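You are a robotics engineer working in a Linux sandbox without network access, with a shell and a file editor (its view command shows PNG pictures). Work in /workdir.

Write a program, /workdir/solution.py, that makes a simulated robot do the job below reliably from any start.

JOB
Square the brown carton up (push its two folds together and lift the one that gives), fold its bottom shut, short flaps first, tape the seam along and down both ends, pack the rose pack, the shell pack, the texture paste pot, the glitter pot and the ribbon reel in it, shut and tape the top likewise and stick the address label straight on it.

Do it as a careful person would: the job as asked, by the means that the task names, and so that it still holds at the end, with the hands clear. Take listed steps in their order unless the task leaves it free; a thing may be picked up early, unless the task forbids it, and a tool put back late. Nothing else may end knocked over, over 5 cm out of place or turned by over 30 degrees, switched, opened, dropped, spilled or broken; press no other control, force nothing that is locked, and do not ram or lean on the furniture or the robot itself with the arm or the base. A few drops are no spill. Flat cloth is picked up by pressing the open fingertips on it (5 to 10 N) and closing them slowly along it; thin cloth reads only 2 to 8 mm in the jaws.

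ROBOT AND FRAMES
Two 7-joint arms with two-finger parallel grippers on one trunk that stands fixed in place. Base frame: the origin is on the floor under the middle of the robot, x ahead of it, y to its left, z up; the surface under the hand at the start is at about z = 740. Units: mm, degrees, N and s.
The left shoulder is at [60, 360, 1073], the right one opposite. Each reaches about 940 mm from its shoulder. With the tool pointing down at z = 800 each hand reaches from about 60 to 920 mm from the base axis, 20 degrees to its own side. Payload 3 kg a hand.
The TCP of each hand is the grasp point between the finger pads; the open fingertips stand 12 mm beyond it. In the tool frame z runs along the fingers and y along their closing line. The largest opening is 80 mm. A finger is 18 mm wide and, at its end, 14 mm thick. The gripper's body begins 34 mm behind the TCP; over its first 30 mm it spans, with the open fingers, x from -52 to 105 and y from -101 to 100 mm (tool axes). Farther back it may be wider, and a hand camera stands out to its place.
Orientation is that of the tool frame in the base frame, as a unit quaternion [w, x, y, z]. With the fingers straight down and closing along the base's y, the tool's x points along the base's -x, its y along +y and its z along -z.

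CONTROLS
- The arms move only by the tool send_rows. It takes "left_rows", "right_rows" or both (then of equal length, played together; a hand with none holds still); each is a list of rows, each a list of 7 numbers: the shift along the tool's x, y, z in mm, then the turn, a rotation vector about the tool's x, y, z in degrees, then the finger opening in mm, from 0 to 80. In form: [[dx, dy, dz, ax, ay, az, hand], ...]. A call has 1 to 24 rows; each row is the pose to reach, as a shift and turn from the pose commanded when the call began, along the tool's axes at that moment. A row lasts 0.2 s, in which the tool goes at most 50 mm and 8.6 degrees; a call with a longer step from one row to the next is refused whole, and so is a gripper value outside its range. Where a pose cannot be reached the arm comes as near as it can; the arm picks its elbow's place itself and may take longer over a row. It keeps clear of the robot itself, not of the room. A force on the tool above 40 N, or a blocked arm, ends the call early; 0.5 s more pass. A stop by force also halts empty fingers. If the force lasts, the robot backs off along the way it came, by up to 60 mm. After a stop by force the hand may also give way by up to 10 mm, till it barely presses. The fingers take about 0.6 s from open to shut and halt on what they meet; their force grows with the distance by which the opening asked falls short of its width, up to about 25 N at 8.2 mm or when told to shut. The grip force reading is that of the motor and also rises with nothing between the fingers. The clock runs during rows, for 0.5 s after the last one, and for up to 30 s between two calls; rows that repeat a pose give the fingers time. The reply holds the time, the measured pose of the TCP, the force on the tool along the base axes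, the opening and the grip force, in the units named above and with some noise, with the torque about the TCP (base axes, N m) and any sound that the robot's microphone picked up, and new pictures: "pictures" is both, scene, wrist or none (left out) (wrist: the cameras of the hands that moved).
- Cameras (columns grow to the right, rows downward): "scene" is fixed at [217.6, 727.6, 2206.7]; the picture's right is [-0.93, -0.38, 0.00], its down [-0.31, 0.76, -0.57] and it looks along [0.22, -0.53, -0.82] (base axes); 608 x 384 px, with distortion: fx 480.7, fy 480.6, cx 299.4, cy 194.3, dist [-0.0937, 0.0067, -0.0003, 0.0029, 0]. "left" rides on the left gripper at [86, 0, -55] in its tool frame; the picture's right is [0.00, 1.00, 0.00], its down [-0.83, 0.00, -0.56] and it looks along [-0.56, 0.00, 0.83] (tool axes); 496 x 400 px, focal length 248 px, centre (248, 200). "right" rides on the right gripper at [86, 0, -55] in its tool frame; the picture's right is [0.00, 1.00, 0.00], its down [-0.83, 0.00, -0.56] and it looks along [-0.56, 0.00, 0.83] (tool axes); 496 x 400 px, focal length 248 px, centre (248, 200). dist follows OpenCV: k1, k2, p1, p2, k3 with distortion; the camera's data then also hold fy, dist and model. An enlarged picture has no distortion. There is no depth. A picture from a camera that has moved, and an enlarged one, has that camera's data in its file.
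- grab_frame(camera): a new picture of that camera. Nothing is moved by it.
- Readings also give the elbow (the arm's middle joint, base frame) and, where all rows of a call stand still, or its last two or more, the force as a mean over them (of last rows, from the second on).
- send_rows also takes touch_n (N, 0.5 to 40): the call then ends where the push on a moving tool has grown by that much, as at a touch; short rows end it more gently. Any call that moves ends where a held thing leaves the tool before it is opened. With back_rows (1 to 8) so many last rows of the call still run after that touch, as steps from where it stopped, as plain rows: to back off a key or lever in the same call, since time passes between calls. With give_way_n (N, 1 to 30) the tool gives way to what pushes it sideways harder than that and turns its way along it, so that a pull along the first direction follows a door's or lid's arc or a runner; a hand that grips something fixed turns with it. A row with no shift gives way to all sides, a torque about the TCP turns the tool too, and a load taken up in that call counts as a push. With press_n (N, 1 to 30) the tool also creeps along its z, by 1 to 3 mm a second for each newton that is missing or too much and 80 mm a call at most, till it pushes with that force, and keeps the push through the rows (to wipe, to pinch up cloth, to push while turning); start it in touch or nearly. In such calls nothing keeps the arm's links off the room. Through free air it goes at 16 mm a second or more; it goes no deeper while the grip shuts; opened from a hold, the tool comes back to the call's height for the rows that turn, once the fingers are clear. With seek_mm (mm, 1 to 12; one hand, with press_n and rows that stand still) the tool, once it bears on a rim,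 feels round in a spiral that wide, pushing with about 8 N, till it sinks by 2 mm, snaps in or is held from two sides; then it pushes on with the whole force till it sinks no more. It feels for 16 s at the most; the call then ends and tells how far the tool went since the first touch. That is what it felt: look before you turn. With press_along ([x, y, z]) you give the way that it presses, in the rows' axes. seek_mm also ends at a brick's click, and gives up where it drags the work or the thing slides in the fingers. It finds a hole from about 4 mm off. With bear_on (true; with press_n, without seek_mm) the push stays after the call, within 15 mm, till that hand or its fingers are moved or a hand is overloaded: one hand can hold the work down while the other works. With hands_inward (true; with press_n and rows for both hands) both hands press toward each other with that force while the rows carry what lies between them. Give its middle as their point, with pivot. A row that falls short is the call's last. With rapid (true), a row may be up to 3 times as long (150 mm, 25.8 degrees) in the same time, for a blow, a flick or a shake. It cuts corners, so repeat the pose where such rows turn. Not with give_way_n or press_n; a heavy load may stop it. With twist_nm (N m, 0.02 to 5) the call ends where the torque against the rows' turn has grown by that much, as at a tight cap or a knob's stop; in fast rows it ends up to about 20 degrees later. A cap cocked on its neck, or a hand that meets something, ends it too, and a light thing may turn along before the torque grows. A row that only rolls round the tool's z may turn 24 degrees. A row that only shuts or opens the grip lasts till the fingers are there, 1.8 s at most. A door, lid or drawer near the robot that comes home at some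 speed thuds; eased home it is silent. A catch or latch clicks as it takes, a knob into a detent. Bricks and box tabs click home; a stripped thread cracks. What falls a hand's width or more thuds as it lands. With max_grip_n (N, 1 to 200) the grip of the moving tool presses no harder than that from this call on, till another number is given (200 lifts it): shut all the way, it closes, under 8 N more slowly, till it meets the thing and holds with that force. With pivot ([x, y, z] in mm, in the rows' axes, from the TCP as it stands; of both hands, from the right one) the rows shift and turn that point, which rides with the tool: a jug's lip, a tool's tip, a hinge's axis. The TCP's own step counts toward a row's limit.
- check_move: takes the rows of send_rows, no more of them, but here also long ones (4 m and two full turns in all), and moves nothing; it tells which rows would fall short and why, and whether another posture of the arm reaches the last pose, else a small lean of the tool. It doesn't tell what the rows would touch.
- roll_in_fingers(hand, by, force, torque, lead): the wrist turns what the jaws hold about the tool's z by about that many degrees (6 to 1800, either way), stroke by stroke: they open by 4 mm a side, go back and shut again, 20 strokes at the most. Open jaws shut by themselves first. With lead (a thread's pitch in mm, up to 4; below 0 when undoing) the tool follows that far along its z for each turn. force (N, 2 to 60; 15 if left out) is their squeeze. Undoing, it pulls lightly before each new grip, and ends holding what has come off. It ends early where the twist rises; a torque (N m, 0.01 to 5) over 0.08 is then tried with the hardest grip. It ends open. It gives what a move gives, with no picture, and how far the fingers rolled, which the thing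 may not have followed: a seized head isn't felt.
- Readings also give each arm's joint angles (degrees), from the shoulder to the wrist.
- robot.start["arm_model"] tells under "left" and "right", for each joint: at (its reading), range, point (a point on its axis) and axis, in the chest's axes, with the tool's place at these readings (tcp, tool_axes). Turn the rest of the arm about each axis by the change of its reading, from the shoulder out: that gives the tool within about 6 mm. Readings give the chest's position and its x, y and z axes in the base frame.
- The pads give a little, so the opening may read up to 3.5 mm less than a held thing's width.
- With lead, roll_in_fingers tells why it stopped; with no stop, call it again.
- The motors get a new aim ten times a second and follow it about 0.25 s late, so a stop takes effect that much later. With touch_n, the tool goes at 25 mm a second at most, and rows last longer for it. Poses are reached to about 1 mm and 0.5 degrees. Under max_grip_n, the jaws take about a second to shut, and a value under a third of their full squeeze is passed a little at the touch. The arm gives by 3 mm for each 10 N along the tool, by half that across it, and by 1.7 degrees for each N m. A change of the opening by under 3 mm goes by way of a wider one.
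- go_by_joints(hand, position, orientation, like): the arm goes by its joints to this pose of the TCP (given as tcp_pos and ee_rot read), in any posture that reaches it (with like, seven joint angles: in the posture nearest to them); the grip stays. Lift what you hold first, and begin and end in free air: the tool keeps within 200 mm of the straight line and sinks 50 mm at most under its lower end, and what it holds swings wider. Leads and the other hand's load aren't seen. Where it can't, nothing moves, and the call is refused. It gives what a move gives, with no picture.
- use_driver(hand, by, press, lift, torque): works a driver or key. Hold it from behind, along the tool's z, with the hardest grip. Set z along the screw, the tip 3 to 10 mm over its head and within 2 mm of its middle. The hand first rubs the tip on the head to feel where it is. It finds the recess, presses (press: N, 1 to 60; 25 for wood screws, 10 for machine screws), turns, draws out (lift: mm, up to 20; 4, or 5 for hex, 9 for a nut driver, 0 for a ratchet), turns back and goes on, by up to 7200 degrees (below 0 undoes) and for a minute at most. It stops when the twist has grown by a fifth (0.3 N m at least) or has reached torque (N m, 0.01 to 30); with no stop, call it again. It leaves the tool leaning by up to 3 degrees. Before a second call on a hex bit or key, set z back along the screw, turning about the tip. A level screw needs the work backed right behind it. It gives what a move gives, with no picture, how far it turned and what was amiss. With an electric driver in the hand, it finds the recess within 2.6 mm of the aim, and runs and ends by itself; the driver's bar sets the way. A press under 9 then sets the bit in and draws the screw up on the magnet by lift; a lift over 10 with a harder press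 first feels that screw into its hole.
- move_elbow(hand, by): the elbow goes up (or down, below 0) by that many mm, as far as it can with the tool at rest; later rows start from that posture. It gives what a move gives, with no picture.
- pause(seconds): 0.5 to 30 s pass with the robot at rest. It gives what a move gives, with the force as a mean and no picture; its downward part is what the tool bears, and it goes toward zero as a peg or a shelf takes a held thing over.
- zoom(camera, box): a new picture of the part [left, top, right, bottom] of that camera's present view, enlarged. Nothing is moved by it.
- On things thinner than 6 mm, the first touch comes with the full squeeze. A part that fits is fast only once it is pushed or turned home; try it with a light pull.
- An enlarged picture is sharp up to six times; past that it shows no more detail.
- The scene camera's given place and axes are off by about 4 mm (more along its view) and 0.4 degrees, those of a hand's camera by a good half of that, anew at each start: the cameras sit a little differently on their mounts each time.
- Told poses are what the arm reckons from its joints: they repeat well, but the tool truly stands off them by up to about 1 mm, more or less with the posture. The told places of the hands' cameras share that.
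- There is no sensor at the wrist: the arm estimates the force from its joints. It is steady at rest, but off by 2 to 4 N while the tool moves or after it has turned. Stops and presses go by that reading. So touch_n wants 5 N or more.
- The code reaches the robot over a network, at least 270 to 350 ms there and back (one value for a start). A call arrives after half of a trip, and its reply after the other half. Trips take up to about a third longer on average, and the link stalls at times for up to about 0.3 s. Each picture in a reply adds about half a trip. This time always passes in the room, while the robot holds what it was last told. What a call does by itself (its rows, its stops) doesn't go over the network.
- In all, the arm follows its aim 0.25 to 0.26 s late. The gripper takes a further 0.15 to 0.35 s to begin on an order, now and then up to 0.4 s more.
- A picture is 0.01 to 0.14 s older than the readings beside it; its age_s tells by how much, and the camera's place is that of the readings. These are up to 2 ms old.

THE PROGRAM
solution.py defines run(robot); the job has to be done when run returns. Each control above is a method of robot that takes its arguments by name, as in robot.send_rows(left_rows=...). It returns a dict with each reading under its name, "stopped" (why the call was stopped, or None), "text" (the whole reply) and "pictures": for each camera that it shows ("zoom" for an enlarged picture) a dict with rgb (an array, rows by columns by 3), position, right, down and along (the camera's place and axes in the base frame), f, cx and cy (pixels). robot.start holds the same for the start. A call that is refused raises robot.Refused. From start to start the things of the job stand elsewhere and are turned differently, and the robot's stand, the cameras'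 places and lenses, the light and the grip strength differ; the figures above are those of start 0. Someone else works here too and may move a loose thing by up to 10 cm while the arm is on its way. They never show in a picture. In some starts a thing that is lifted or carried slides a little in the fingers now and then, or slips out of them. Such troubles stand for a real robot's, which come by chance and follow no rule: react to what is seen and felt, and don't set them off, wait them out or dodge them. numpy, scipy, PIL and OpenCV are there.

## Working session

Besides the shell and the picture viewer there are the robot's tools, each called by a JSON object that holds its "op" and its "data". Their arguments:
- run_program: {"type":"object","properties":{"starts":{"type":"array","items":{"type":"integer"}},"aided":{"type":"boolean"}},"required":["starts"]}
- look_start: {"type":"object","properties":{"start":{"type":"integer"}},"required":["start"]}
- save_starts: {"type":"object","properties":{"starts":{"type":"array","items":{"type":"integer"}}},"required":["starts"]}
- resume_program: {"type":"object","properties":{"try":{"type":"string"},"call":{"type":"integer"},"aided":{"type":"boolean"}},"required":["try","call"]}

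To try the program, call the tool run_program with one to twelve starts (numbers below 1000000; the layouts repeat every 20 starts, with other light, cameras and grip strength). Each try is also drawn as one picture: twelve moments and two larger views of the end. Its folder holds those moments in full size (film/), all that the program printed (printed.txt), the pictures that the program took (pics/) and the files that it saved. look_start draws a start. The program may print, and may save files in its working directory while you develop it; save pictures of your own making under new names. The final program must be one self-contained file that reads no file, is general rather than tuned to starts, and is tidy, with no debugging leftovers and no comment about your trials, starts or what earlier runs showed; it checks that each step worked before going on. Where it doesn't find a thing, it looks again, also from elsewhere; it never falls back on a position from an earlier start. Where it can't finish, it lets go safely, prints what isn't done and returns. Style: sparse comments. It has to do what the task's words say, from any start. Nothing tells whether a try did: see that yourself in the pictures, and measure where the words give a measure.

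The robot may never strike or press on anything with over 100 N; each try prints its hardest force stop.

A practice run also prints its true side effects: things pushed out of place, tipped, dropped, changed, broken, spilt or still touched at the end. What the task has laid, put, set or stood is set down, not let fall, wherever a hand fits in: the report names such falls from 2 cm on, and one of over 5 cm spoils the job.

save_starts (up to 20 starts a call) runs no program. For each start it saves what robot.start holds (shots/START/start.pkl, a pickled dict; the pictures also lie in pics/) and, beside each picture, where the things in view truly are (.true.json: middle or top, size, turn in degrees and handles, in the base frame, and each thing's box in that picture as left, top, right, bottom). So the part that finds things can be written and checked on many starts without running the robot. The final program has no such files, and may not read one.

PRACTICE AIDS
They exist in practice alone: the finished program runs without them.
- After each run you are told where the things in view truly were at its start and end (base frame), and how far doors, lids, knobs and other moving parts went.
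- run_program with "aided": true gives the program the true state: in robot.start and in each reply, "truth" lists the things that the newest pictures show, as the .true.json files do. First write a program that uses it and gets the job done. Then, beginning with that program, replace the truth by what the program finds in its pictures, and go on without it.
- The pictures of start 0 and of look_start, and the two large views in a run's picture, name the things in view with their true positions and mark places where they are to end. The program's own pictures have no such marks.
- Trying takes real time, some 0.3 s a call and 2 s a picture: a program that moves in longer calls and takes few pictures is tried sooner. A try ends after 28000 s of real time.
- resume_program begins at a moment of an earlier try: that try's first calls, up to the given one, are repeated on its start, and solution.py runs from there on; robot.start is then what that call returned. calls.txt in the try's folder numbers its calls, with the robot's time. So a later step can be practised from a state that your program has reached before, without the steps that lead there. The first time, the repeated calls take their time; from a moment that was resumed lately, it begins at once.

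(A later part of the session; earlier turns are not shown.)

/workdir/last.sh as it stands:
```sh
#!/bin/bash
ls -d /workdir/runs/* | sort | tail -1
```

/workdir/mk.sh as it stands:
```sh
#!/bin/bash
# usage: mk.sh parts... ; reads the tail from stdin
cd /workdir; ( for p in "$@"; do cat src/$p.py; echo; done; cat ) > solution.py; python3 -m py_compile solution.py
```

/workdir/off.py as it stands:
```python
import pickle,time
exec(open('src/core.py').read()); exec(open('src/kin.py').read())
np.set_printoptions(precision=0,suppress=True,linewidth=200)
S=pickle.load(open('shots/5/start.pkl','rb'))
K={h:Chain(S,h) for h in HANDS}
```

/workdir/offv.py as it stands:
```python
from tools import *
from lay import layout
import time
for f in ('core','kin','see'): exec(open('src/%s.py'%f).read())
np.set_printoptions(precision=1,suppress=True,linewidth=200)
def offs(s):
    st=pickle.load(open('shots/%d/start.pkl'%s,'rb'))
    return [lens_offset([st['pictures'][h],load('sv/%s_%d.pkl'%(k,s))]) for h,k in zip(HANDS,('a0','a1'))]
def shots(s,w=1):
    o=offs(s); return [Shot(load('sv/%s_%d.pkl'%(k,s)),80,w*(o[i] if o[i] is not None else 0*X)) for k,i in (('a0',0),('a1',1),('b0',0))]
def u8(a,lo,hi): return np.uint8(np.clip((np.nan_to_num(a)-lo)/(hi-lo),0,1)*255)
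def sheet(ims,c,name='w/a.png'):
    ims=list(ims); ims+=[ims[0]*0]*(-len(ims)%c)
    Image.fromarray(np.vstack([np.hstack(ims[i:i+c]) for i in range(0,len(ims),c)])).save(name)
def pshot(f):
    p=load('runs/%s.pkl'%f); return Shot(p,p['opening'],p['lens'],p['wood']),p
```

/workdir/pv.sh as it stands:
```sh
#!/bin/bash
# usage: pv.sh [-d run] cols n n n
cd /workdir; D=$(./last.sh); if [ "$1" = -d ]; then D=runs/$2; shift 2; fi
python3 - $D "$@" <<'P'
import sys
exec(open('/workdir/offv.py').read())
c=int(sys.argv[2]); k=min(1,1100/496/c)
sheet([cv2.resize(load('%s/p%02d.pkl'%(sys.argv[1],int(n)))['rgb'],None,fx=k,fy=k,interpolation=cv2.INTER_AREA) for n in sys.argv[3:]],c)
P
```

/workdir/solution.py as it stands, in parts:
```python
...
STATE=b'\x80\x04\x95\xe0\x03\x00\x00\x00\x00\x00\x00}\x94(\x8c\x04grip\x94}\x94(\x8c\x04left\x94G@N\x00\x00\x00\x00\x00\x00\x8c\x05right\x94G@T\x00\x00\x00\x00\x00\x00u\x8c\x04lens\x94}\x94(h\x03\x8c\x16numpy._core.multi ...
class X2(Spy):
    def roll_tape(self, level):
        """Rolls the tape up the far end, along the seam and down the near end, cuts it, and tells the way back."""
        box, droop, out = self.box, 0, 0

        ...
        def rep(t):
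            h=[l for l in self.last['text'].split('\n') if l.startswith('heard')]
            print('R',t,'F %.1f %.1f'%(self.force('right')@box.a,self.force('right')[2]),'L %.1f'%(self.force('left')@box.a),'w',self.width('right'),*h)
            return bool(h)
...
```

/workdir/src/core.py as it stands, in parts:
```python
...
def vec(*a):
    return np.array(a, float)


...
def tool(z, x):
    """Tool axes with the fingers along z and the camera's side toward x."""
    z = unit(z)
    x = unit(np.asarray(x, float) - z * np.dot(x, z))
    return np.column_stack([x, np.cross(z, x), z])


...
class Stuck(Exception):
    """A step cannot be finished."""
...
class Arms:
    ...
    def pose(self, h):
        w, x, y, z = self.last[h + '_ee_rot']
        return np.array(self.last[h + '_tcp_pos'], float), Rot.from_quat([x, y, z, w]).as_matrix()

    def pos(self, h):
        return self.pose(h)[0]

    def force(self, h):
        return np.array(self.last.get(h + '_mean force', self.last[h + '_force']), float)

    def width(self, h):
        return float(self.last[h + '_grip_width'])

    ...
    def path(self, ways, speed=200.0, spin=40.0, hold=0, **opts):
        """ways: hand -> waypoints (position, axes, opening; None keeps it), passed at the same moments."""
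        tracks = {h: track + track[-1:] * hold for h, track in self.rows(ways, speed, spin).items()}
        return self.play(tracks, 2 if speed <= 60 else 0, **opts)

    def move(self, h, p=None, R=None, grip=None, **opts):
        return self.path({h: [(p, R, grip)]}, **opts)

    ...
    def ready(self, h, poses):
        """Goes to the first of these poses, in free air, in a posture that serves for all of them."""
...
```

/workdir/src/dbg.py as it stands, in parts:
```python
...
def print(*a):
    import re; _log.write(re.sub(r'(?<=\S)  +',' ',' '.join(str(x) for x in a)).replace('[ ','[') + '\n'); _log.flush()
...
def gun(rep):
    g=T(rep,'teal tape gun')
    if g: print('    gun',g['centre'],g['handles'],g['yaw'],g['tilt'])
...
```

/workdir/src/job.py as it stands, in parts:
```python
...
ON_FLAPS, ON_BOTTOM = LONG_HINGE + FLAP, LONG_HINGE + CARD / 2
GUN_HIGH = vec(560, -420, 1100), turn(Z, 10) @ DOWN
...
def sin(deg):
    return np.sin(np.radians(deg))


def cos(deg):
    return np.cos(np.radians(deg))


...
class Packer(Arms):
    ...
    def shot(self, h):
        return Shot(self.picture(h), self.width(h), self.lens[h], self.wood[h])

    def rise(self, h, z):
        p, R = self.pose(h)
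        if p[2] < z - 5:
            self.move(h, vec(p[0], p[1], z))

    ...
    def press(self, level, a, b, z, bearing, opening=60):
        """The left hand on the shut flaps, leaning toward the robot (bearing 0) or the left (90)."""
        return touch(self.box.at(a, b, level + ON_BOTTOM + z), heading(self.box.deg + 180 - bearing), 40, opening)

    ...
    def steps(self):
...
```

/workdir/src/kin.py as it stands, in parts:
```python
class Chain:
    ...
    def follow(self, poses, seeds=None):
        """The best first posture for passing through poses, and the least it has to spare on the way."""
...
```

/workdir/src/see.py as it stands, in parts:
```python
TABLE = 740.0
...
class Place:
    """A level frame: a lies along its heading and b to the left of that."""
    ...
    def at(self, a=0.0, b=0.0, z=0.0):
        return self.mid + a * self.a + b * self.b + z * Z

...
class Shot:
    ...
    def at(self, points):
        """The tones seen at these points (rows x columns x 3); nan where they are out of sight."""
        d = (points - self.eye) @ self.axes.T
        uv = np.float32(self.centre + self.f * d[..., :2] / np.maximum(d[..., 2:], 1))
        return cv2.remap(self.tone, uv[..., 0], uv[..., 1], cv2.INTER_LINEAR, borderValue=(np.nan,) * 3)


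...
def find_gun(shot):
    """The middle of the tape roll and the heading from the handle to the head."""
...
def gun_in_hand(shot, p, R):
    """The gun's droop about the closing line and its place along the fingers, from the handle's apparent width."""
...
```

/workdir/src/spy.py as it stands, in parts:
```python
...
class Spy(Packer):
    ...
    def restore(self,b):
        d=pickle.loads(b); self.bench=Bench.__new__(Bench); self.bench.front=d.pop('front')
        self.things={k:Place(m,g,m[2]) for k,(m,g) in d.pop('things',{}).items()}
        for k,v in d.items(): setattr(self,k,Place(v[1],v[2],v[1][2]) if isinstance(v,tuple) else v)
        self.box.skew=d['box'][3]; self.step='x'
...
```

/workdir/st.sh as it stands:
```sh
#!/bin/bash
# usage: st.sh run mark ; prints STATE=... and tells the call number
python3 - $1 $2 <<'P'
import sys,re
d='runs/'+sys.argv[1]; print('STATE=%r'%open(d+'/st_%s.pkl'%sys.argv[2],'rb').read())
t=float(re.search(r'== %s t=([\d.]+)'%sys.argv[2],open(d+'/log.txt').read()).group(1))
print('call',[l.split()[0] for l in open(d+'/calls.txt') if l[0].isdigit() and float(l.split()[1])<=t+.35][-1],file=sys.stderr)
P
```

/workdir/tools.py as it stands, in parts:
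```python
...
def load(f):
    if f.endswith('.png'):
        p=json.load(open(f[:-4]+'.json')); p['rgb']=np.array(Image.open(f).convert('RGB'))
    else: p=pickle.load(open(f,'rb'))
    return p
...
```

```bash
cd /workdir && python3 - <<'E'
exec(open('off.py').read()); exec(open('src/see.py').read()); exec(open('src/job.py').read())
print(K['right'].lo,K['right'].hi)
st=pickle.load(open('w/stations.pkl','rb')); print(st if not isinstance(st,dict) else '\n'.join('%s %s'%(k,v) for k,v in st.items()))
def roller(box,level,a,z,lean,b=0):
    head, back = box.a * sin(lean) - Z * cos(lean), box.a * cos(lean) + Z * sin(lean)
    return box.at(a, b, level + z) - 170.5 * head + 32.5 * back, tool(box.b, -head)
ch=K['right']
for L in (58,68,76):
  print('lean',L)
  for x in (520,560,600,640):
    row=[]
    for az in (-10,0,10,20,30):
        box=Place((x,-190),az,TABLE); o=[]
        for level in (ON_FLAPS,ON_BOTTOM):
            P=[roller(box,level,*w) for w in ((135,110,0),(115,0,0),(115,60,0),(96,67,30),(-98,67,50),(-117,55,L),(-112,5,L),(-112,5,38))]
            q,s=ch.follow(P)
            qq,ss=ch.follow(P[::-1][1:]); j=np.argmin(np.minimum(qq-ch.lo,ch.hi-qq))+1
            o.append('%3.0f j%d'%(s,j))
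        row.append('/'.join(o))
    print(x,' | '.join(row))
E
```

```text
[-164.  -99. -164.    6. -164.  -33. -209.] [164.  99. 164. 174. 164. 179. 119.]
0 {'front': np.float64(447.0), 'mid': array([ 559., -272.]), 'deg': np.float64(11.879999999999999), 'tops': {'rose pack': (array([578., 125., 776.]), 79.69515228271484, 79.9617919921875, 36.76095962524414), 'shell pack': (array([556.,   7., 772.]), 79.5625228881836, 70.4463119506836, 31.85870933532715), 'texture paste pot': (array([670., 128., 786.]), 90.0, 49.0, 48.0), 'glitter pot': (array([651.,  52., 784.]), 59.03623962402344, 35.843204498291016, 27.096776962280273), 'ribbon reel': (array([641., -28., 772.]), 135.0, 54.44721603393555, 51.61879348754883), 'address label': (array([758.,  55., 815.]), 180.0, 92.0, 68.0)}}
1 {'front': np.float64(397.0), 'mid': array([ 539., -192.]), 'deg': np.float64(13.48), 'tops': {'rose pack': (array([598.,  86., 776.]), 85.91438293457031, 81.29287719726562, 37.26220703125), 'shell pack': (array([610., 206., 772.]), 85.91438293457031, 71.17579650878906, 38.402156829833984), 'texture paste pot': (array([506.,  74., 786.]), 90.0, 51.0, 50.0), 'glitter pot': (array([511., 152., 784.]), 180.0, 36.0, 35.0), 'ribbon reel': (array([517., 233., 772.]), 135.0, 52.32590103149414, 51.61879348754883), 'address label': (array([707.,  73., 815.]), 6.34019136428833, 92.09990692138672, 67.14237213134766)}}
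2 {'front': np.float64(397.0), 'mid': array([ 549., -200.]), 'deg': np.float64(12.68), 'tops': {'rose pack': (array([524., 190., 776.]), 75.46554565429688, 80.41543579101562, 37.500911712646484), 'shell pack': (array([493.,  74., 772.]), 75.96376037597656, 70.3353271484375, 36.1378059387207), 'texture paste pot': (array([617., 186., 786.]), 45.0, 48.790367126464844, 48.08325958251953), 'glitter pot': (array([597., 110., 784.]), 45.0, 36.06245040893555, 36.06245040893555), 'ribbon reel': (array([578.,  34., 772.]), 90.0, 56.0, 51.0), 'address label': (array([734., 117., 815.]), 19.98310661315918, 91.75801086425781, 65.8709716796875)}}
3 {'front': np.float64(449.0), 'mid': array([ 571., -304.]), 'deg': np.float64(10.92), 'tops': {'rose pack': (array([669., -11., 776.]), 108.97040748596191, 80.235595703125, 37.413726806640625), 'shell pack': (array([633., 103., 772.]), 108.8860855102539, 70.56391906738281, 38.568634033203125), 'texture paste pot': (array([590., -60., 786.]), 90.0, 49.0, 49.0), 'glitter pot': (array([563.,  16., 784.]), 90.0, 36.0, 36.0), 'ribbon reel': (array([538.,  91., 772.]), 90.0, 52.0, 51.0), 'address label': (array([778.,  11., 815.]), 166.75948333740234, 92.13106536865234, 66.02058410644531)}}
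4 {'front': np.float64(447.0), 'mid': array([ 559., -192.]), 'deg': np.float64(11.879999999999999), 'tops': {'rose pack': (array([567., 289., 776.]), 86.26860046386719, 80.22087860107422, 36.856483459472656), 'shell pack': (array([560., 169., 772.]), 86.93350982666016, 70.68435668945312, 33.398536682128906), 'texture paste pot': (array([659., 303., 786.]), 45.0, 48.790367126464844, 48.08325958251953), 'glitter pot': (array([654., 224., 784.]), 90.0, 36.0, 35.0), 'ribbon reel': (array([649., 146., 772.]), 135.0, 57.27565002441406, 51.61879348754883), 'address label': (array([786., 158., 815.]), 6.009006023406982, 93.84991455078125, 61.39762496948242)}}
5 {'front': np.float64(351.0), 'mid': array([ 543., -192.]), 'deg': np.float64(13.16), 'tops': {'rose pack': (array([540., 110., 776.]), 93.99091291427612, 80.87317657470703, 36.84067916870117), 'shell pack': (array([537., 230., 772.]), 92.79270219802856, 70.76952362060547, 39.07549285888672), 'texture paste pot': (array([450.,  85., 786.]), 45.0, 50.20458221435547, 49.497474670410156), 'glitter pot': (array([446., 164., 784.]), 11.309932708740234, 37.065948486328125, 34.71255874633789), 'ribbon reel': (array([442., 244., 772.]), 180.0, 52.0, 51.0), 'address label': None}}
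6 {'front': np.float64(499.0), 'mid': array([ 611., -288.]), 'deg': np.float64(7.72), 'tops': {'rose pack': (array([687., -33., 776.]), 84.80557250976562, 81.39163208007812, 36.93858337402344), 'shell pack': (array([701.,  87., 772.]), 84.2894058227539, 71.64268493652344, 39.204463958740234), 'texture paste pot': (array([594., -44., 786.]), 45.0, 50.20458221435547, 48.790367126464844), 'glitter pot': (array([602.,  36., 784.]), 180.0, 37.0, 35.0), 'ribbon reel': (array([609., 115., 772.]), 90.0, 52.0, 52.0), 'address label': (array([816.,  59., 815.]), 160.0168914794922, 94.06477355957031, 69.03209686279297)}}
7 {'front': np.float64(345.0), 'mid': array([ 537., -192.]), 'deg': np.float64(13.64), 'tops': {'rose pack': (array([437., 238., 776.]), 94.28915357589722, 80.14989471435547, 36.59721374511719), 'shell pack': (array([444., 118., 772.]), 90.0, 71.0, 37.0), 'texture paste pot': (array([526., 264., 786.]), 90.0, 49.0, 47.0), 'glitter pot': (array([532., 186., 784.]), 45.0, 36.06244659423828, 36.06244659423828), 'ribbon reel': (array([538., 108., 772.]), 90.0, 55.0, 53.0), 'address label': None}}
8 {'front': np.float64(315.0), 'mid': array([ 540, -200]), 'deg': np.float64(13.4), 'tops': {'rose pack': (array([500.,  27., 776.]), 73.61045837402344, 80.1352310180664, 36.850921630859375), 'shell pack': (array([537., 141., 772.]), 73.68614959716797, 70.92693328857422, 38.24904251098633), 'texture paste pot': (array([408.,  34., 786.]), 90.0, 50.0, 49.0), 'glitter pot': (array([430., 110., 784.]), 180.0, 35.0, 34.0), 'ribbon reel': (array([452., 187., 772.]), 90.0, 52.0, 51.0), 'address label': (array([663.,  61., 815.]), 158.45902252197266, 92.18327331542969, 67.02012634277344)}}
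9 {'front': np.float64(397.0), 'mid': array([ 539., -192.]), 'deg': np.float64(13.48), 'tops': {'rose pack': (array([527., 379., 776.]), 86.8201675415039, 80.32058715820312, 36.22191619873047), 'shell pack': (array([520., 258., 772.]), 86.00909423828125, 70.52623748779297, 32.27039337158203), 'texture paste pot': (array([619., 393., 786.]), 45.0, 48.790367126464844, 48.790367126464844), 'glitter pot': (array([614., 314., 784.]), 45.0, 36.06244659423828, 34.64822769165039), 'ribbon reel': (array([610., 235., 772.]), 90.0, 56.0, 52.0), 'address label': None}}
10 {'front': np.float64(401.0), 'mid': array([ 543., -272.]), 'deg': np.float64(13.16), 'tops': {'rose pack': (array([472., 110., 776.]), 90.0, 79.0, 36.0), 'shell pack': (array([474., -11., 772.]), 90.0, 70.0, 31.0), 'texture paste pot': (array([563., 129., 786.]), 45.0, 48.790367126464844, 46.66904067993164), 'glitter pot': (array([563.,  50., 784.]), 90.0, 36.0, 34.0), 'ribbon reel': (array([563., -29., 772.]), 135.0, 56.56854248046875, 51.61879348754883), 'address label': (array([675.,  63., 815.]), 17.10272979736328, 92.49000549316406, 66.97806549072266)}}
11 {'front': np.float64(449.0), 'mid': array([ 561., -192.]), 'deg': np.float64(11.719999999999999), 'tops': {'rose pack': (array([527., 223., 776.]), 88.49256896972656, 80.60366821289062, 37.19764709472656), 'shell pack': (array([520., 104., 772.]), 90.0, 71.0, 37.0), 'texture paste pot': (array([618., 239., 786.]), 75.96376037597656, 49.2347297668457, 47.53697967529297), 'glitter pot': (array([616., 160., 784.]), 180.0, 37.0, 36.0), 'ribbon reel': (array([612.,  82., 772.]), 90.0, 55.0, 53.0), 'address label': (array([774., 106., 815.]), 24.443954467773438, 92.2780532836914, 66.1257095336914)}}
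12 {'front': np.float64(449.0), 'mid': array([ 561., -192.]), 'deg': np.float64(11.719999999999999), 'tops': {'rose pack': (array([556., 224., 776.]), 75.96376037597656, 80.0367431640625, 36.380340576171875), 'shell pack': (array([524., 109., 772.]), 75.96376037597656, 70.3353271484375, 38.56315994262695), 'texture paste pot': (array([650., 221., 786.]), 63.43495178222656, 50.087921142578125, 47.85185241699219), 'glitter pot': (array([629., 144., 784.]), 90.0, 37.0, 36.0), 'ribbon reel': (array([610.,  68., 772.]), 90.0, 57.0, 51.0), 'address label': (array([790., 166., 815.]), 5.440331935882568, 92.91291046142578, 66.27156066894531)}}
13 {'front': np.float64(447.0), 'mid': array([ 559., -192.]), 'deg': np.float64(11.879999999999999), 'tops': {'rose pack': (array([625., 144., 776.]), 96.5198016166687, 80.50453186035156, 37.41360092163086), 'shell pack': (array([614., 264., 772.]), 97.12501668930054, 70.94786834716797, 38.94690704345703), 'texture paste pot': (array([537., 114., 786.]), 45.0, 50.20458221435547, 49.497474670410156), 'glitter pot': (array([527., 192., 784.]), 180.0, 36.0, 35.0), 'ribbon reel': (array([518., 273., 772.]), 135.0, 52.32590103149414, 51.61879348754883), 'address label': (array([724., 138., 815.]), 7.305758953094482, 92.16868591308594, 64.72663116455078)}}
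14 {'front': np.float64(345.0), 'mid': array([ 537., -192.]), 'deg': np.float64(13.64), 'tops': {'rose pack': (array([506., 276., 776.]), 83.9909896850586, 80.13621520996094, 36.37796401977539), 'shell pack': (array([522., 395., 772.]), 84.64418029785156, 70.06775665283203, 38.86084747314453), 'texture paste pot': (array([414., 267., 786.]), 45.0, 50.91168212890625, 49.497474670410156), 'glitter pot': (array([422., 344., 784.]), 180.0, 36.0, 34.0), 'ribbon reel': (array([430., 425., 772.]), 135.0, 51.61879348754883, 50.91168975830078), 'address label': (array([599., 132., 815.]), 3.1798298358917236, 90.63802337646484, 65.06634521484375)}}
15 {'front': np.float64(295.0), 'mid': array([ 510, -224]), 'deg': np.float64(15.0), 'tops': {'rose pack': (array([356., 129., 776.]), 105.94539546966553, 80.08120727539062, 36.40054702758789), 'shell pack': (array([389.,  14., 772.]), 105.80251407623291, 70.22288513183594, 32.224822998046875), 'texture paste pot': (array([438., 172., 786.]), 90.0, 48.0, 46.0), 'glitter pot': (array([460.,  96., 784.]), 153.43495178222656, 36.671512603759766, 36.224300384521484), 'ribbon reel': (array([480.,  20., 772.]), 180.0, 54.0, 53.0), 'address label': (array([642.,  64., 815.]), 160.0168914794922, 92.18518829345703, 68.0923080444336)}}
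16 {'front': np.float64(401.0), 'mid': array([ 543., -192.]), 'deg': np.float64(13.16), 'tops': {'rose pack': (array([546., 136., 776.]), 65.77225494384766, 79.61074829101562, 36.47686004638672), 'shell pack': (array([598., 244., 772.]), 63.43495178222656, 70.21253204345703, 38.460365295410156), 'texture paste pot': (array([456., 156., 786.]), 90.0, 49.0, 49.0), 'glitter pot': (array([488., 226., 784.]), 0.0, 35.0, 31.0), 'ribbon reel': (array([522., 301., 772.]), 116.56505012512207, 50.98234939575195, 50.53513717651367), 'address label': None}}
17 {'front': np.float64(397.0), 'mid': array([ 539., -208.]), 'deg': np.float64(13.48), 'tops': {'rose pack': (array([468., 168., 776.]), 90.0, 80.0, 37.0), 'shell pack': (array([466.,  48., 772.]), 90.0, 70.99998474121094, 30.999996185302734), 'texture paste pot': (array([559., 185., 786.]), 45.0, 49.497474670410156, 47.37614822387695), 'glitter pot': (array([558., 107., 784.]), 45.0, 36.06244659423828, 36.06244659423828), 'ribbon reel': (array([558.,  26., 772.]), 135.0, 53.03300857543945, 52.32590103149414), 'address label': (array([693.,  56., 815.]), 161.99584197998047, 93.41532135009766, 68.59333038330078)}}
18 {'front': np.float64(499.0), 'mid': array([ 611., -248.]), 'deg': np.float64(7.72), 'tops': {'rose pack': (array([645.,   4., 776.]), 87.61405944824219, 80.47183990478516, 47.583709716796875), 'shell pack': (array([654., 124., 772.]), 88.09085083007812, 70.59413146972656, 39.44476318359375), 'texture paste pot': (array([554., -12., 786.]), 90.0, 49.0, 49.0), 'glitter pot': (array([557.,  68., 784.]), 180.0, 36.0, 35.0), 'ribbon reel': (array([561., 148., 772.]), 45.0, 51.61879348754883, 51.61879348754883), 'address label': (array([758.,  -2., 815.]), 24.702430725097656, 93.99242401123047, 62.467803955078125)}}
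19 {'front': np.float64(297.0), 'mid': array([ 530, -192]), 'deg': np.float64(14.2), 'tops': {'rose pack': (array([496., 225., 776.]), 104.03624439239502, 80.76435852050781, 39.04823303222656), 'shell pack': (array([470., 343., 772.]), 104.62087535858154, 71.14090728759766, 38.241920471191406), 'texture paste pot': (array([413., 184., 786.]), 90.0, 50.0, 50.0), 'glitter pot': (array([393., 260., 784.]), 180.0, 36.0, 35.0), 'ribbon reel': (array([373., 339., 772.]), 45.0, 52.32590103149414, 52.32590103149414), 'address label': None}}
lean 58
520 -71 j5/-36 j4 | -21 j4/-10 j4 |   4 j4/  6 j4 |  15 j4/ 16 j4 |  25 j4/ 25 j4
560 -22 j4/ -7 j4 |   1 j4/  4 j4 |  10 j4/ 12 j4 |  21 j4/ 23 j4 |  17 j4/ 18 j4
600   2 j4/  5 j4 |   8 j4/ 11 j4 |  17 j4/ 19 j4 |  14 j4/ 15 j4 |   2 j4/  4 j4
640   9 j4/ 12 j4 |  15 j4/ 17 j4 |  11 j4/ 12 j4 |  -4 j4/ -3 j4 | -17 j4/-16 j4
lean 68
520 -75 j5/-38 j4 | -28 j4/-12 j4 |   1 j4/  5 j4 |  13 j4/ 15 j4 |  24 j4/ 25 j4
560 -33 j4/-10 j4 |  -7 j4/  3 j4 |   8 j4/ 11 j4 |  19 j4/ 21 j4 |  17 j4/ 18 j4
600  -3 j4/  4 j4 |   5 j4/  9 j4 |  14 j4/ 17 j4 |  14 j4/ 15 j4 |   2 j4/  4 j4
640   6 j4/ 10 j4 |  12 j4/ 16 j4 |  11 j4/ 12 j4 |  -4 j4/ -3 j4 | -17 j4/-16 j4
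lean 76
520 -72 j4/-32 j4 | -30 j4/-10 j4 |   0 j4/  5 j4 |  12 j4/ 15 j4 |  24 j4/ 25 j4
560 -37 j4/ -8 j4 | -10 j4/  3 j4 |   7 j4/ 11 j4 |  18 j4/ 21 j4 |  17 j4/ 18 j4
600  -6 j4/  4 j4 |   4 j4/  9 j4 |  13 j4/ 17 j4 |  14 j4/ 15 j4 |   2 j4/  4 j4
640   5 j4/ 10 j4 |  11 j4/ 15 j4 |  11 j4/ 12 j4 |  -4 j4/ -3 j4 | -17 j4/-16 j4
```

```bash
cd /workdir && cat src/dbg.py | head -130
```

```text
from PIL import Image
import pickle
np.set_printoptions(precision=1, suppress=True, linewidth=200)
def show(A, tag='', hands=HANDS, q=False):
    s = tag + ' t=%.0f' % A.last['time']
    for h in hands:
        s += ' | %s p%s F%s w%.1f' % (h[0], A.pos(h), A.force(h), A.width(h))
        if q: s += ' q%s' % A.joints(h).round().astype(int)
    print(s)
def truth(rep, pat=''):
    t = rep.get('truth')
    if isinstance(t, dict): t = t.get('things', t)
    for x in (t or []):
        if isinstance(x, dict) and pat in x['name']:
            print('   ', {k: v for k, v in x.items() if k not in ('box', 'moves', 'shut_open')})
import sys
_log = open('log.txt', 'w')
def print(*a):
    import re; _log.write(re.sub(r'(?<=\S)  +',' ',' '.join(str(x) for x in a)).replace('[ ','[') + '\n'); _log.flush()
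def campose(eye, target, up):
    along=unit(target-eye); right=unit(np.cross(along,up)); down=np.cross(along,right)
    C=np.column_stack([right,down,along]); Ct=np.column_stack([[0,1,0],[-0.827,0,-0.562],[-0.562,0,0.827]])
    R=Rot.from_matrix(C@Ct.T).as_matrix()
    return eye-R@vec(86,0,-55),R
def dproj(pic,P):
    d=np.asarray(P,float)-np.array(pic['position'])
    z=d@np.array(pic['along'])
    return np.array([pic['cx']+pic['f']*(d@np.array(pic['right']))/z, pic['cy']+pic['f']*(d@np.array(pic['down']))/z]),z
def keep(pic,name):
    Image.fromarray(np.asarray(pic['rgb'])).save(name+'.png'); pickle.dump(pic,open(name+'.pkl','wb'))
def zoomat(A,cam,P,size,name):
    if cam=='scene': pic=A.scene0; W,H=608,384
    else:
        p,R=A.pose(cam); W,H=496,400
        pic=dict(position=p+R@vec(86,0,-55),right=R@Y,down=R@vec(-0.827,0,-0.562),along=R@vec(-0.562,0,0.827),f=248,cx=248,cy=200)
    (u,v),z=dproj(pic,P); hh=min(size/2*pic['f']/z,H/2); hw=hh*W/H
    u=np.clip(u,hw,W-hw); v=np.clip(v,hh,H-hh)
    r=A.robot.zoom(camera=cam,box=[int(u-hw),int(v-hh),int(u+hw),int(v+hh)])
    keep(r['pictures']['zoom'],name); return r
def snap(A,cam,name):
    r=A.robot.grab_frame(camera=cam); keep(r['pictures'][cam],name)
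    if cam=='scene': A.scene0=r['pictures'][cam]
    return r
_std=('time','stops so far','left_tcp','left_ee','left_force','left_mean','left_wrist','left_grip','left_joint','left_elbow','right_tcp','right_ee','right_force','right_mean','right_wrist','right_grip','right_joint','right_elbow','chest','left joints allow','right joints allow')
def note(rep):
    for l in rep['text'].split('\n'):
        if l and not l.startswith(_std) and 'by as much as was asked' not in l and not l.startswith('heard'): print('   note:',l.replace('the force on the tool changed by as much as was asked','touch').replace("; the commanded pose now lies on the row's line, as far along as the tool got",'')[:300])
def angles(rep):
    t=rep.get('truth') or []
    s=' '.join('%s=%.0f'%(''.join(w[0] if w!='back' else 'k' for w in x['name'].split()[2:]),x['now']) for x in sorted(t,key=lambda x:x['name'][::-1]) if 'now' in x)
    for x in t:
        if x['name'] in('brown carton','brown carton inside'): s+=' | %s %s y%s t%s'%(x['name'][6:],x.get('centre',x.get('top')),x['yaw'],x.get('tilt'))
    print('   ',s)
def T(rep,name):
    for x in rep.get('truth') or []:
        if x['name']==name or x['name']=='brown carton '+name: return x
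def wall(rep):
    for n in ('left wall','right wall'):
        if T(rep,n): return T(rep,n)['now']
    if T(rep,'back wall'): return 180-T(rep,'back wall')['now']
def ft(A,h,tag=''):
    print(tag,'p',A.pos(h),'F',A.last.get(h+'_mean force',A.last[h+'_force']),'M',A.last[h+'_wrist_torque'],'w',A.width(h),A.last[h+'_grip_force'])
def gun(rep):
    g=T(rep,'teal tape gun')
    if g: print('    gun',g['centre'],g['handles'],g['yaw'],g['tilt'])
def first_reply(robot):
    return robot.start if 'arm_model' in robot.start else ARM0
def carton_truth(rep):
    """centre, axes (a: left->right, b: front->back, c: to bottom), theta"""
    th=np.radians(wall(rep)); d=vec(np.cos(th),np.sin(th),0); n=vec(np.sin(th),-np.cos(th),0)
    FL,FR=vec(-100,0,0)-70*d,vec(100,0,0)-70*d; RB,BL=FR+140*d,FL+140*d
    mid={'front':(FL+FR)/2-Y*1.75,'back':(RB+BL)/2+Y*1.75,'right':(FR+RB)/2+n*1.75,'left':(FL+BL)/2-n*1.75}
    piv={'right':FR,'back':RB,'left':BL}; M=[];W=[]
    for k in mid:
        x=T(rep,k+' wall' if k!='front' else 'brown carton')
        if x:
            M.append(mid[k]);W.append(x['centre'])
            if k in piv: M.append(piv[k]);W.append(x['pivot'])
        for e,s in (('bottom',1),('top',-1)):
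            x=T(rep,'%s %s flap'%(k,e))
            if x: M.append(mid[k]+Z*s*(50.7 if k in('front','back') else 46.7));W.append(x['pivot'])
    M=np.array(M);W=np.array(W,float)
    R=Rot.align_vectors(W-W.mean(0),M-M.mean(0))[0].as_matrix()
    return W.mean(0)-R@M.mean(0),R,np.degrees(th)
def state(A,name=None,size=350,cams=()):
    r=zoomat(A,'scene',A.focus,size,name) if name else A.robot.grab_frame(camera='scene')
    r=dict(r); r['truth']=list(r['truth'])
    for cam in cams:
        have={x['name'] for x in r['truth']}
        r['truth']+=[x for x in A.robot.grab_frame(camera=cam)['truth'] if x['name'] not in have]
    s=' '.join('%s=%.0f'%(''.join(w[0] if w!='back' else 'k' for w in x['name'].split()[2:-1]),x['now']) for x in sorted(r['truth'],key=lambda x:x['name'][::-1]) if 'flap' in x['name'] and abs(x['now'])>1.5)
    if wall(r) is None: print('    unseen',s); return None
    c,R,th=carton_truth(r)
    print('    carton',c,'az %.1f'%np.degrees(np.arctan2(R[1,0],R[0,0])),'bottom dir',(R[:,2]*100).round(),'th %.0f'%th,s)
    A.focus=c; A.rep=r
    return c,R,th
def begin(robot,focus,grip=None):
    A=Arms(robot); A.focus=vec(*focus)
    if 'scene' in robot.start.get('pictures',{}): A.scene0=robot.start['pictures']['scene']
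    else: A.scene0=robot.grab_frame(camera='scene')['pictures']['scene']
    if grip: A.grip.update(grip)
    return A
ARM0={'arm_model': {'left': {'at': [15.12, -3.96, 6.65, 133.88, 0.49, 50.02, 21.48], 'range': [[-164.0, 164.0], [-99.0, 99.0], [-164.0, 164.0], [6.0, 174.0], [-164.0, 164.0], [-33.0, 179.0], [-209.0, 119.0]], 'point': [[60.0, 360.0, 0.0], [60.0, 360.0, 0.0], [38.9, 365.7, 315.2], [115.4, 335.1, 320.9], [438.5, 207.8, 137.6], [438.5, 207.8, 137.6], [520.6, 175.7, 30.7]], 'axis': [[0.0, 0.0, -1.0], [0.2609, 0.9654, 0.0], [0.0666, -0.018, -0.9976], [0.3706, 0.9287, 0.008], [-0.7139, 0.2794, 0.642], [0.3655, 0.9308, 0.0014], [-0.0012, -0.0011, 1.0]], 'slides': [False, False, False, False, False, False, False], 'tcp': [520.7, 175.8, -69.3], 'tool_axes': [[-1.0, -0.0007, -0.0012], [-0.0007, 1.0, 0.0011], [0.0012, 0.0011, -1.0]]}, 'right': {'at': [-0.96, -22.02, 0.01, 143.01, 0.01, 59.07, -0.92], 'range': [[-164.0, 164.0], [-99.0, 99.0], [-164.0, 164.0], [6.0, 174.0], [-164.0, 164.0], [-33.0, 179.0], [-209.0, 119.0]], 'point': [[60.0, -360.0, 0.0], [60.0, -360.0, 0.0], [-58.5, -358.0, 292.9], [18.0, -359.3, 323.9], [389.6, -365.5, 196.9], [389.6, -365.5, 196.9], [477.5, -366.9, 89.8]], 'axis': [[0.0, 0.0, 1.0], [0.0167, 0.9999, 0.0], [-0.3749, 0.0063, 0.927], [0.0166, 0.9999, 0.0], [0.8572, -0.0143, -0.5148], [0.0167, 0.9999, 0.0001], [-0.0009, 0.0002, -1.0]], 'slides': [False, False, False, False, False, False, False], 'tcp': [477.4, -366.9, -10.2], 'tool_axes': [[-1.0, 0.0007, 0.0009], [0.0007, 1.0, 0.0002], [-0.0009, 0.0002, -1.0]]}}, 'chest axes': [[1.0, 0.0, 0.0], [0.0, 1.0, 0.0], [0.0, 0.0, 1.0]], 'chest position': [0.0, -0.1, 1073.0]}
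def frame(A,**k):
    c,R,th=state(A,**k)
    a=unit(R[:,0]*vec(1,1,0)); return c,a,np.cross(Z,a)
def gunpose(c,a,s,z,g,side=0):
    b=np.cross(Z,a); g=np.radians(g)
    u=-Z*np.cos(g)-a*np.sin(g); v=a*np.cos(g)-Z*np.sin(g)
    return c+a*s+Z*z+b*side-179.5*u+32.5*v,tool(b,-u),0
def peek(A,tag=''):
    r=A.robot.grab_frame(camera='scene')
    if not r.get('truth'): return
    r=dict(r); r['truth']=list(r['truth'])
    if wall(r) is None: r=A.robot.grab_frame(camera='right')
    tell(r,tag)
def tell(r,tag='',box=None):
    if not r.get('truth') or wall(r) is None: return
    s=' '.join('%s=%.0f'%(''.join(w[0] if w!='back' else 'k' for w in x['name'].split()[2:-1]),x['now']) for x in sorted(r['truth'],key=lambda x:x['name'][::-1]) if 'flap' in x['name'] and abs(x['now'])>1.5)
    c,R,th=carton_truth(r); az=np.degrees(np.arctan2(R[1,0],R[0,0]))
    print('    ',tag,'true',c.round(),'az %.0f'%az,'up %.2f'%R[2,2],'th %.0f'%th,s.replace('kb=90 lb=90 rb=90 fb=90','B'),'' if box is None else 'ERR %s %.1f skew %.1f'%((box.mid-c)[:2],wrap(box.deg-az,180),box.skew))
```

```bash
cd /workdir && cat > w/exp.py <<'E'
class X2(Spy):
    def take_gun(self):
        def handle(z, a, opening=None):
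            return self.gun.at(a, -27, 29 + z), tool(-Z, -self.gun.a), opening
        self.rise('right', 1060)
        self.grip['right'] = 80
        self.ready('right', [handle(270,-73), handle(0,-73)])
        self.move('right', *handle(150,-73))
        self.gun = find_gun(self.shot('right')); gun(self.rep); print(self.gun.mid,self.gun.deg)
        self.move('right', *handle(55, -73, 56))
        self.move('right', *handle(0,-73), touch_n=12)
        for a in (-66,-62,-58,-54):
            self.move('right', *handle(0, a, 30), speed=20, hold=2)
            self.shot('right'); gun(self.rep)
        self.move('right', grip=0, hold=2)
        self.shot('right'); gun(self.rep)
        self.gun_home = self.taken_at['right'] = handle(0, a)[:2]
        self.path({'right': [handle(z, a) for z in (3, 9, 18, 30, 48, 300)]}, speed=120)

    def roll_tape(self, level):
        box, droop, out = self.box, 0, 0

        def roller(a, z, lean, b=0):
            head, back = box.a * sin(lean) - Z * cos(lean), box.a * cos(lean) + Z * sin(lean)
            R = tool(box.b * cos(droop) + head * sin(droop), -head)
            return box.at(a, b, level + z) - 167 * head + 32.5 * back - out * box.b, R, 0

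        def roll(*ways, speed=50, **opts):
            self.path({'right': [roller(*w) for w in ways]}, speed=speed, spin=20, hold=2, **opts)
            return self.force('right')

        self.path({'right': [GUN_HIGH, roller(125, 255 - level, 30, -100), roller(135, 110, 0, -20)]})
        seen = gun_in_hand(self.shot('right'), *self.pose('right'))
        droop, out = seen
        roll((135, 80, 0), (130, 0, 0), speed=120)
        def rep(t):
            h=[l for l in self.last['text'].split('\n') if l.startswith('heard')]
            print('R',t,'F %.1f %.1f'%(self.force('right')@box.a,self.force('right')[2]),'M %.2f'%(vec(*self.last['right_wrist_torque'])@box.b),'L %.1f'%(self.force('left')@box.a),'w',self.width('right'),*h)
            return bool(h)
        for wall in (123,117,115,113,111,109,107,105):
            roll((wall,0,0)); rep(wall)
        for z in (16,32,48):
            roll((wall,z,0)); rep('z%d'%z)
        idle = roll((wall + 7, 58, 8), (110, 78, 22), (96, 78, 30)); rep('corner')
        self.move('right', *roller(96, 50, 30), touch_n=7, speed=15)
        top = self.pos('right')[2] - roller(96, 0, 30)[0][2] - 2.5
        for a, lean in ((96, 30), (55, 30), (5, 35), (-45, 40), (-98, 45)):
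            top += np.clip(0.3 * ((roll((a, top, lean)) - idle)[2] - 8), -2.5, 6); rep('a%d top %.1f'%(a,top))
            if a == 55:
                self.path({'left': [self.press(level, *w) for w in ((-72, 0, 20, 40), (-50, 55, 20, 65), (0, 58, 20, 90))]}, speed=100)
                self.move('left', *self.press(level, 0, 58, -10, 90), speed=40, hold=1)
        roll((-105, top + 4, 48), (-116, top+3, 65), (-123, top - 10, 78),(-123,top-22,78)); rep('corner')
        for wall in (-119,-117,-115,-113,-111,-109):
            roll((wall,top-22,78)); rep(wall)
        for z in (32,42,52,62):
            roll((wall,top-z,78)); rep('z-%d'%z)
        z=top-z
        for lean in (55,48,43,39):
            roll((wall - 4, z, lean)); rep('lean%d'%lean)
        roll((-145, z + 5, 42), (-145, 130, 30), speed=100); rep('off')
        return [roller(125, 255 - level, 30, -100), GUN_HIGH]
E
(./st.sh 053_start2 fold1; cat w/exp.py; cat <<'E'
def run(robot):
    A=X2(robot); A.restore(STATE); steps(A,'tape1','tape1')
E
) | ./mk.sh core kin see job dbg spy
```

```text
call 103
```

{"op": "resume_program", "data": {"try": "053_start2", "call": 103, "aided": true}}

```text
start 2: the program ran to its end; ended at 360 s after 70 calls; force stops 0; side effects: none; picture: runs/059_start2/film.png
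truly, at the start (base frame, mm): brown carton middle [667.0, -186.0, 742.0], turned -88.0 degrees; rose pack middle [526.0, 189.0, 761.0], turned -105.0 degrees; brown carton inside top [622.0, -188.0, 813.0], turned -88.0 degrees; shell pack middle [496.0, 73.0, 759.0], turned -105.0 degrees; texture paste pot middle [618.0, 186.0, 766.0], turned -105.0 degrees; glitter pot middle [598.0, 109.0, 765.0], turned -105.0 degrees; ribbon reel middle [578.0, 31.0, 759.0], turned -105.0 degrees; address label middle [735.0, 115.0, 815.0], turned -71.0 degrees; order board middle [555.0, 120.0, 743.0], turned -105.0 degrees; brown carton back bottom flap middle [586.0, -330.0, 751.0], turned to 0.0 degrees (shut 90.0, open 0.0); brown carton right bottom flap middle [591.0, -360.0, 744.0], turned to -0.0 degrees (shut 90.0, open 0.0); brown carton front bottom flap middle [581.0, -190.0, 742.0], turned to 0.0 degrees (shut 90.0, open 0.0); label feeder middle [771.0, 128.0, 777.0], turned -71.0 degrees; brown carton left bottom flap middle [583.0, -160.0, 748.0], turned to 0.0 degrees (shut 90.0, open 0.0); brown carton back wall middle [672.0, -326.0, 751.0], turned to 178.0 degrees (shut 90.0, open 0.0); brown carton right wall middle [674.0, -356.0, 744.0], turned to 2.0 degrees (shut 90.0, open 0.0)
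truly, at the end (base frame, mm): brown carton middle [566.0, -264.0, 861.0], turned 10.0 degrees; rose pack middle [526.0, 189.0, 761.0], turned -105.0 degrees; brown carton inside top [553.0, -194.0, 906.0], turned 10.0 degrees; shell pack middle [496.0, 73.0, 759.0], turned -105.0 degrees; texture paste pot middle [618.0, 186.0, 766.0], turned -105.0 degrees; glitter pot middle [598.0, 109.0, 765.0], turned -105.0 degrees; ribbon reel middle [578.0, 31.0, 759.0], turned -105.0 degrees; address label middle [735.0, 115.0, 815.0], turned -71.0 degrees; brown carton right bottom flap middle [621.0, -180.0, 908.0], turned to 89.9 degrees (shut 90.0, open 0.0); brown carton right wall middle [656.0, -175.0, 861.0], turned to 87.7 degrees (shut 90.0, open 0.0); brown carton back bottom flap middle [552.0, -157.0, 912.0], turned to 90.2 degrees (shut 90.0, open 0.0); brown carton front bottom flap middle [559.0, -229.0, 912.0], turned to 90.0 degrees (shut 90.0, open 0.0); brown carton back wall middle [546.0, -122.0, 861.0], turned to 92.3 degrees (shut 90.0, open 0.0); brown carton right top flap middle [656.0, -176.0, 779.0], turned to -0.0 degrees (shut 90.0, open 0.0); brown carton left bottom flap middle [491.0, -206.0, 908.0], turned to 89.9 degrees (shut 90.0, open 0.0); carton leaflet middle [933.0, -232.0, 873.0], turned -91.0 degrees
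truly, parts that move: brown carton back bottom flap turns from 90 (shut) to 0 (open) degrees: 0 at the start, 0 to 90.3 on the way, 90.2 at the end; brown carton right bottom flap turns from 90 (shut) to 0 (open) degrees: -0 at the start, -0 to 90 on the way, 89.9 at the end; brown carton front bottom flap turns from 90 (shut) to 0 (open) degrees: 0 at the start, 0 to 90.1 on the way, 90 at the end; brown carton left bottom flap turns from 90 (shut) to 0 (open) degrees: 0 at the start, 0 to 90 on the way, 89.9 at the end; brown carton back wall turns from 90 (shut) to 0 (open) degrees: 178 at the start, 92.1 to 178 on the way, 92.3 at the end; brown carton right wall turns from 90 (shut) to 0 (open) degrees: 2 at the start, 2 to 87.7 on the way, 87.7 at the end; brown carton left wall turns from 90 (shut) to 0 (open) degrees: 87.9 at the start, 87.7 to 87.9 on the way, 87.7 at the end; brown carton left top flap turns from 90 (shut) to 0 (open) degrees: 0 at the start, 0 to 0 on the way, 0 at the end
```

```bash
cd /workdir && grep -v "^  \. \|moved" $(./last.sh)/log.txt
```

```text
  p1 right tape/take_gun
    gun [625.0, -529.0, 769.0] [[532.0, -547.0, 769.0]] 0.0 0
[659. -518.8 740. ] 0.0
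  p2 right tape/take_gun
    gun [625.0, -529.0, 769.0] [[532.0, -547.0, 769.0]] 0.0 0
  p3 right tape/take_gun
    gun [625.0, -529.0, 769.0] [[532.0, -547.0, 769.0]] 0.0 0
  p4 right tape/take_gun
    gun [628.0, -529.0, 769.0] [[534.0, -546.0, 769.0]] 0.0 0
  p5 right tape/take_gun
    gun [631.0, -529.0, 769.0] [[538.0, -546.0, 769.0]] 0.0 0
  p6 right tape/take_gun
    gun [632.0, -529.0, 769.0] [[538.0, -546.0, 769.0]] 0.0 0
  p7 right tape/roll_tape
    in hand (np.float64(1.501710425006884), np.float64(0.11074466057228527)) (array([-27.4, 17.3, 0.3]), 90) grip 19.8
R 123 F -0.9 -4.1 M 0.03 L -1.2 w 22.0
R 117 F -0.6 -3.9 M -0.03 L -1.5 w 22.0
R 115 F 0.5 -4.1 M -0.21 L -1.1 w 22.0
R 113 F 1.9 -3.9 M -0.45 L -2.3 w 22.0
R 111 F 2.2 -3.6 M -0.62 L -2.8 w 22.1
R 109 F 2.2 -3.1 M -0.59 L -2.7 w 22.3
R 107 F 2.0 -2.6 M -0.53 L -2.8 w 22.4
R 105 F 2.8 -3.1 M -0.54 L -3.0 w 22.5
R z16 F 1.4 -2.9 M -0.58 L -3.6 w 22.5
R z32 F 1.7 -3.7 M -0.69 L -4.0 w 22.5
R z48 F 1.9 -4.1 M -0.55 L -4.8 w 22.5
R corner F -0.5 -2.8 M 0.18 L -2.6 w 22.0
R a96 top 65.5 F -0.1 5.2 M -0.33 L -1.7 w 22.0
R a55 top 65.0 F 0.5 3.5 M -0.39 L -2.2 w 22.0 heard: rip
R a5 top 63.7 F -0.4 0.8 M -0.13 L -0.1 w 22.1 heard: rip
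R a-45 top 62.6 F -0.7 1.4 M -0.40 L -0.6 w 22.1 heard: rip
R a-98 top 61.3 F -0.4 0.9 M -0.36 L -1.0 w 22.1 heard: rip
R corner F 0.5 -5.4 M 0.35 L -1.7 w 22.0
R -119 F 0.0 -5.7 M 0.47 L -2.2 w 22.0
R -117 F -1.3 -5.7 M 0.51 L -2.2 w 22.0
R -115 F -5.6 -5.4 M 0.62 L -2.0 w 22.0 heard: rip
R -113 F -5.3 -5.1 M 0.87 L -1.7 w 22.3
R -111 F -5.3 -4.9 M 0.81 L -1.9 w 22.7 heard: rip
R -109 F -6.0 -5.0 M 0.74 L -1.8 w 23.0
R z-32 F -5.1 -5.0 M 0.70 L -1.7 w 23.0
R z-42 F -4.9 -4.9 M 0.77 L -1.7 w 23.0 heard: rip
R z-52 F -4.6 -5.0 M 0.53 L -0.6 w 23.1
R z-62 F -4.9 -5.4 M 0.65 L 0.3 w 23.1
R lean55 F -0.1 -5.4 M 0.47 L 0.3 w 23.1
R lean48 F -0.5 -5.4 M 0.29 L -0.3 w 23.1
R lean43 F -1.0 -5.5 M 0.14 L -0.2 w 23.1
R lean39 F -0.3 -5.3 M 0.18 L -0.1 w 23.1
R off F -1.1 -5.9 M 0.30 L -1.0 w 23.1 heard: snap
  p8 right tape/see_box/see_box
     w144 true [556. -193. 861.] az 10 up 1.00 th 88 B ERR [-1.7 0.4] -0.1 skew -2.0
  p9 right tape
  p10 right tape
== tape1 t=359.2
```

```bash
cd /workdir && grep "^  \. " $(./last.sh)/log.txt | grep heard; ./pv.sh 2 7 8 9 10
```

```text
  . 32 t280 tape/roll_tape:1362 | r [596 -187 1091] F[0 0 0] w22.0 heard: rip
  . 34 t284 tape/roll_tape/roll:1346 | r [556 -194 1089] F[0 2 3] w22.0 heard: rip
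  . 37 t291 tape/roll_tape/roll:1346 | r [492 -205 1083] F[-1 2 1] w22.1 heard: rip
  . 38 t294 tape/roll_tape/roll:1346 | r [430 -214 1076] F[-1 1 1] w22.1 heard: rip
  . 39 t297 tape/roll_tape/roll:1346 | r [365 -225 1068] F[-1 1 1] w22.1 heard: rip
  . 43 t305 tape/roll_tape/roll:1346 | r [285 -237 970] F[-6 2 -5] w22.0 heard: rip
  . 45 t308 tape/roll_tape/roll:1346 | r [289 -237 969] F[-6 1 -5] w22.7 heard: rip
  . 48 t313 tape/roll_tape/roll:1346 | r [291 -236 950] F[-5 1 -5] w23.0 heard: rip
  . 55 t326 tape/roll_tape/roll:1346 | r [359 -225 1154] F[-1 0 -6] w23.1 heard: snap
```

View /workdir/w/a.png

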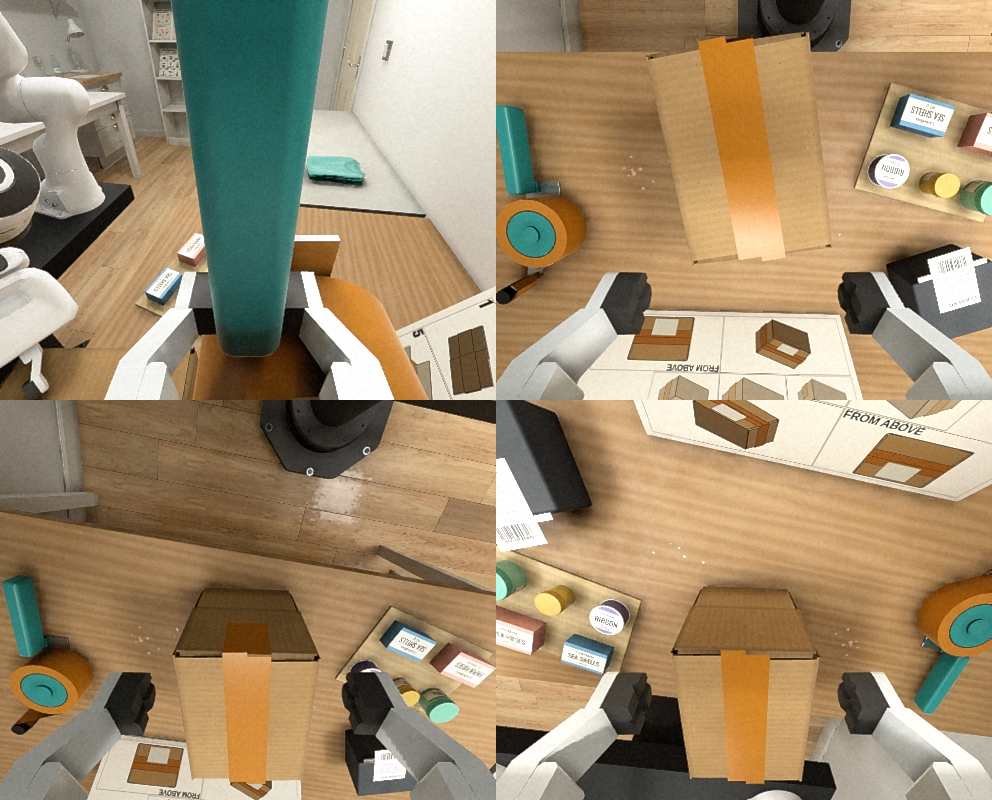

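```bash
cd /workdir && grep -h -o "grip [0-9.]*$" runs/*/log.txt | sort | uniq -c | head -20; python3 - <<'E'
s=open('w/exp.py').read()
s=s.replace("""        for a in (-66,-62,-58,-54):
            self.move('right', *handle(0, a, 30), speed=20, hold=2)
            self.shot('right'); gun(self.rep)
""","""        self.move('right', *handle(0, -68, 24.5), speed=20, hold=3)
        a=-55
        self.move('right', *handle(0, a), speed=15, hold=1)
""")
s=s.replace("for wall in (123,117,115,113,111,109,107,105):","for wall in (123,114,111,108,105,102,99,96,93):")
s=s.replace("        idle = roll((wall + 7, 58, 8)","        roll((135,48,0));rep('off');roll((135,150,0));rep('up');raise Stuck('x')\n        idle = roll((wall + 7, 58, 8)")
open('w/exp.py','w').write(s)
E
cat > w/tail.py <<'E'
def run(robot):
    A=X2(robot); A.restore(STATE); steps(A,'tape1','tape1')
E
(./st.sh 053_start2 fold1; cat w/exp.py w/tail.py) | ./mk.sh core kin see job dbg spy
```

```text
      1 grip 19.8
      1 grip 20.0
      1 grip 20.1
      2 grip 20.2
      1 grip 20.3call 103
```

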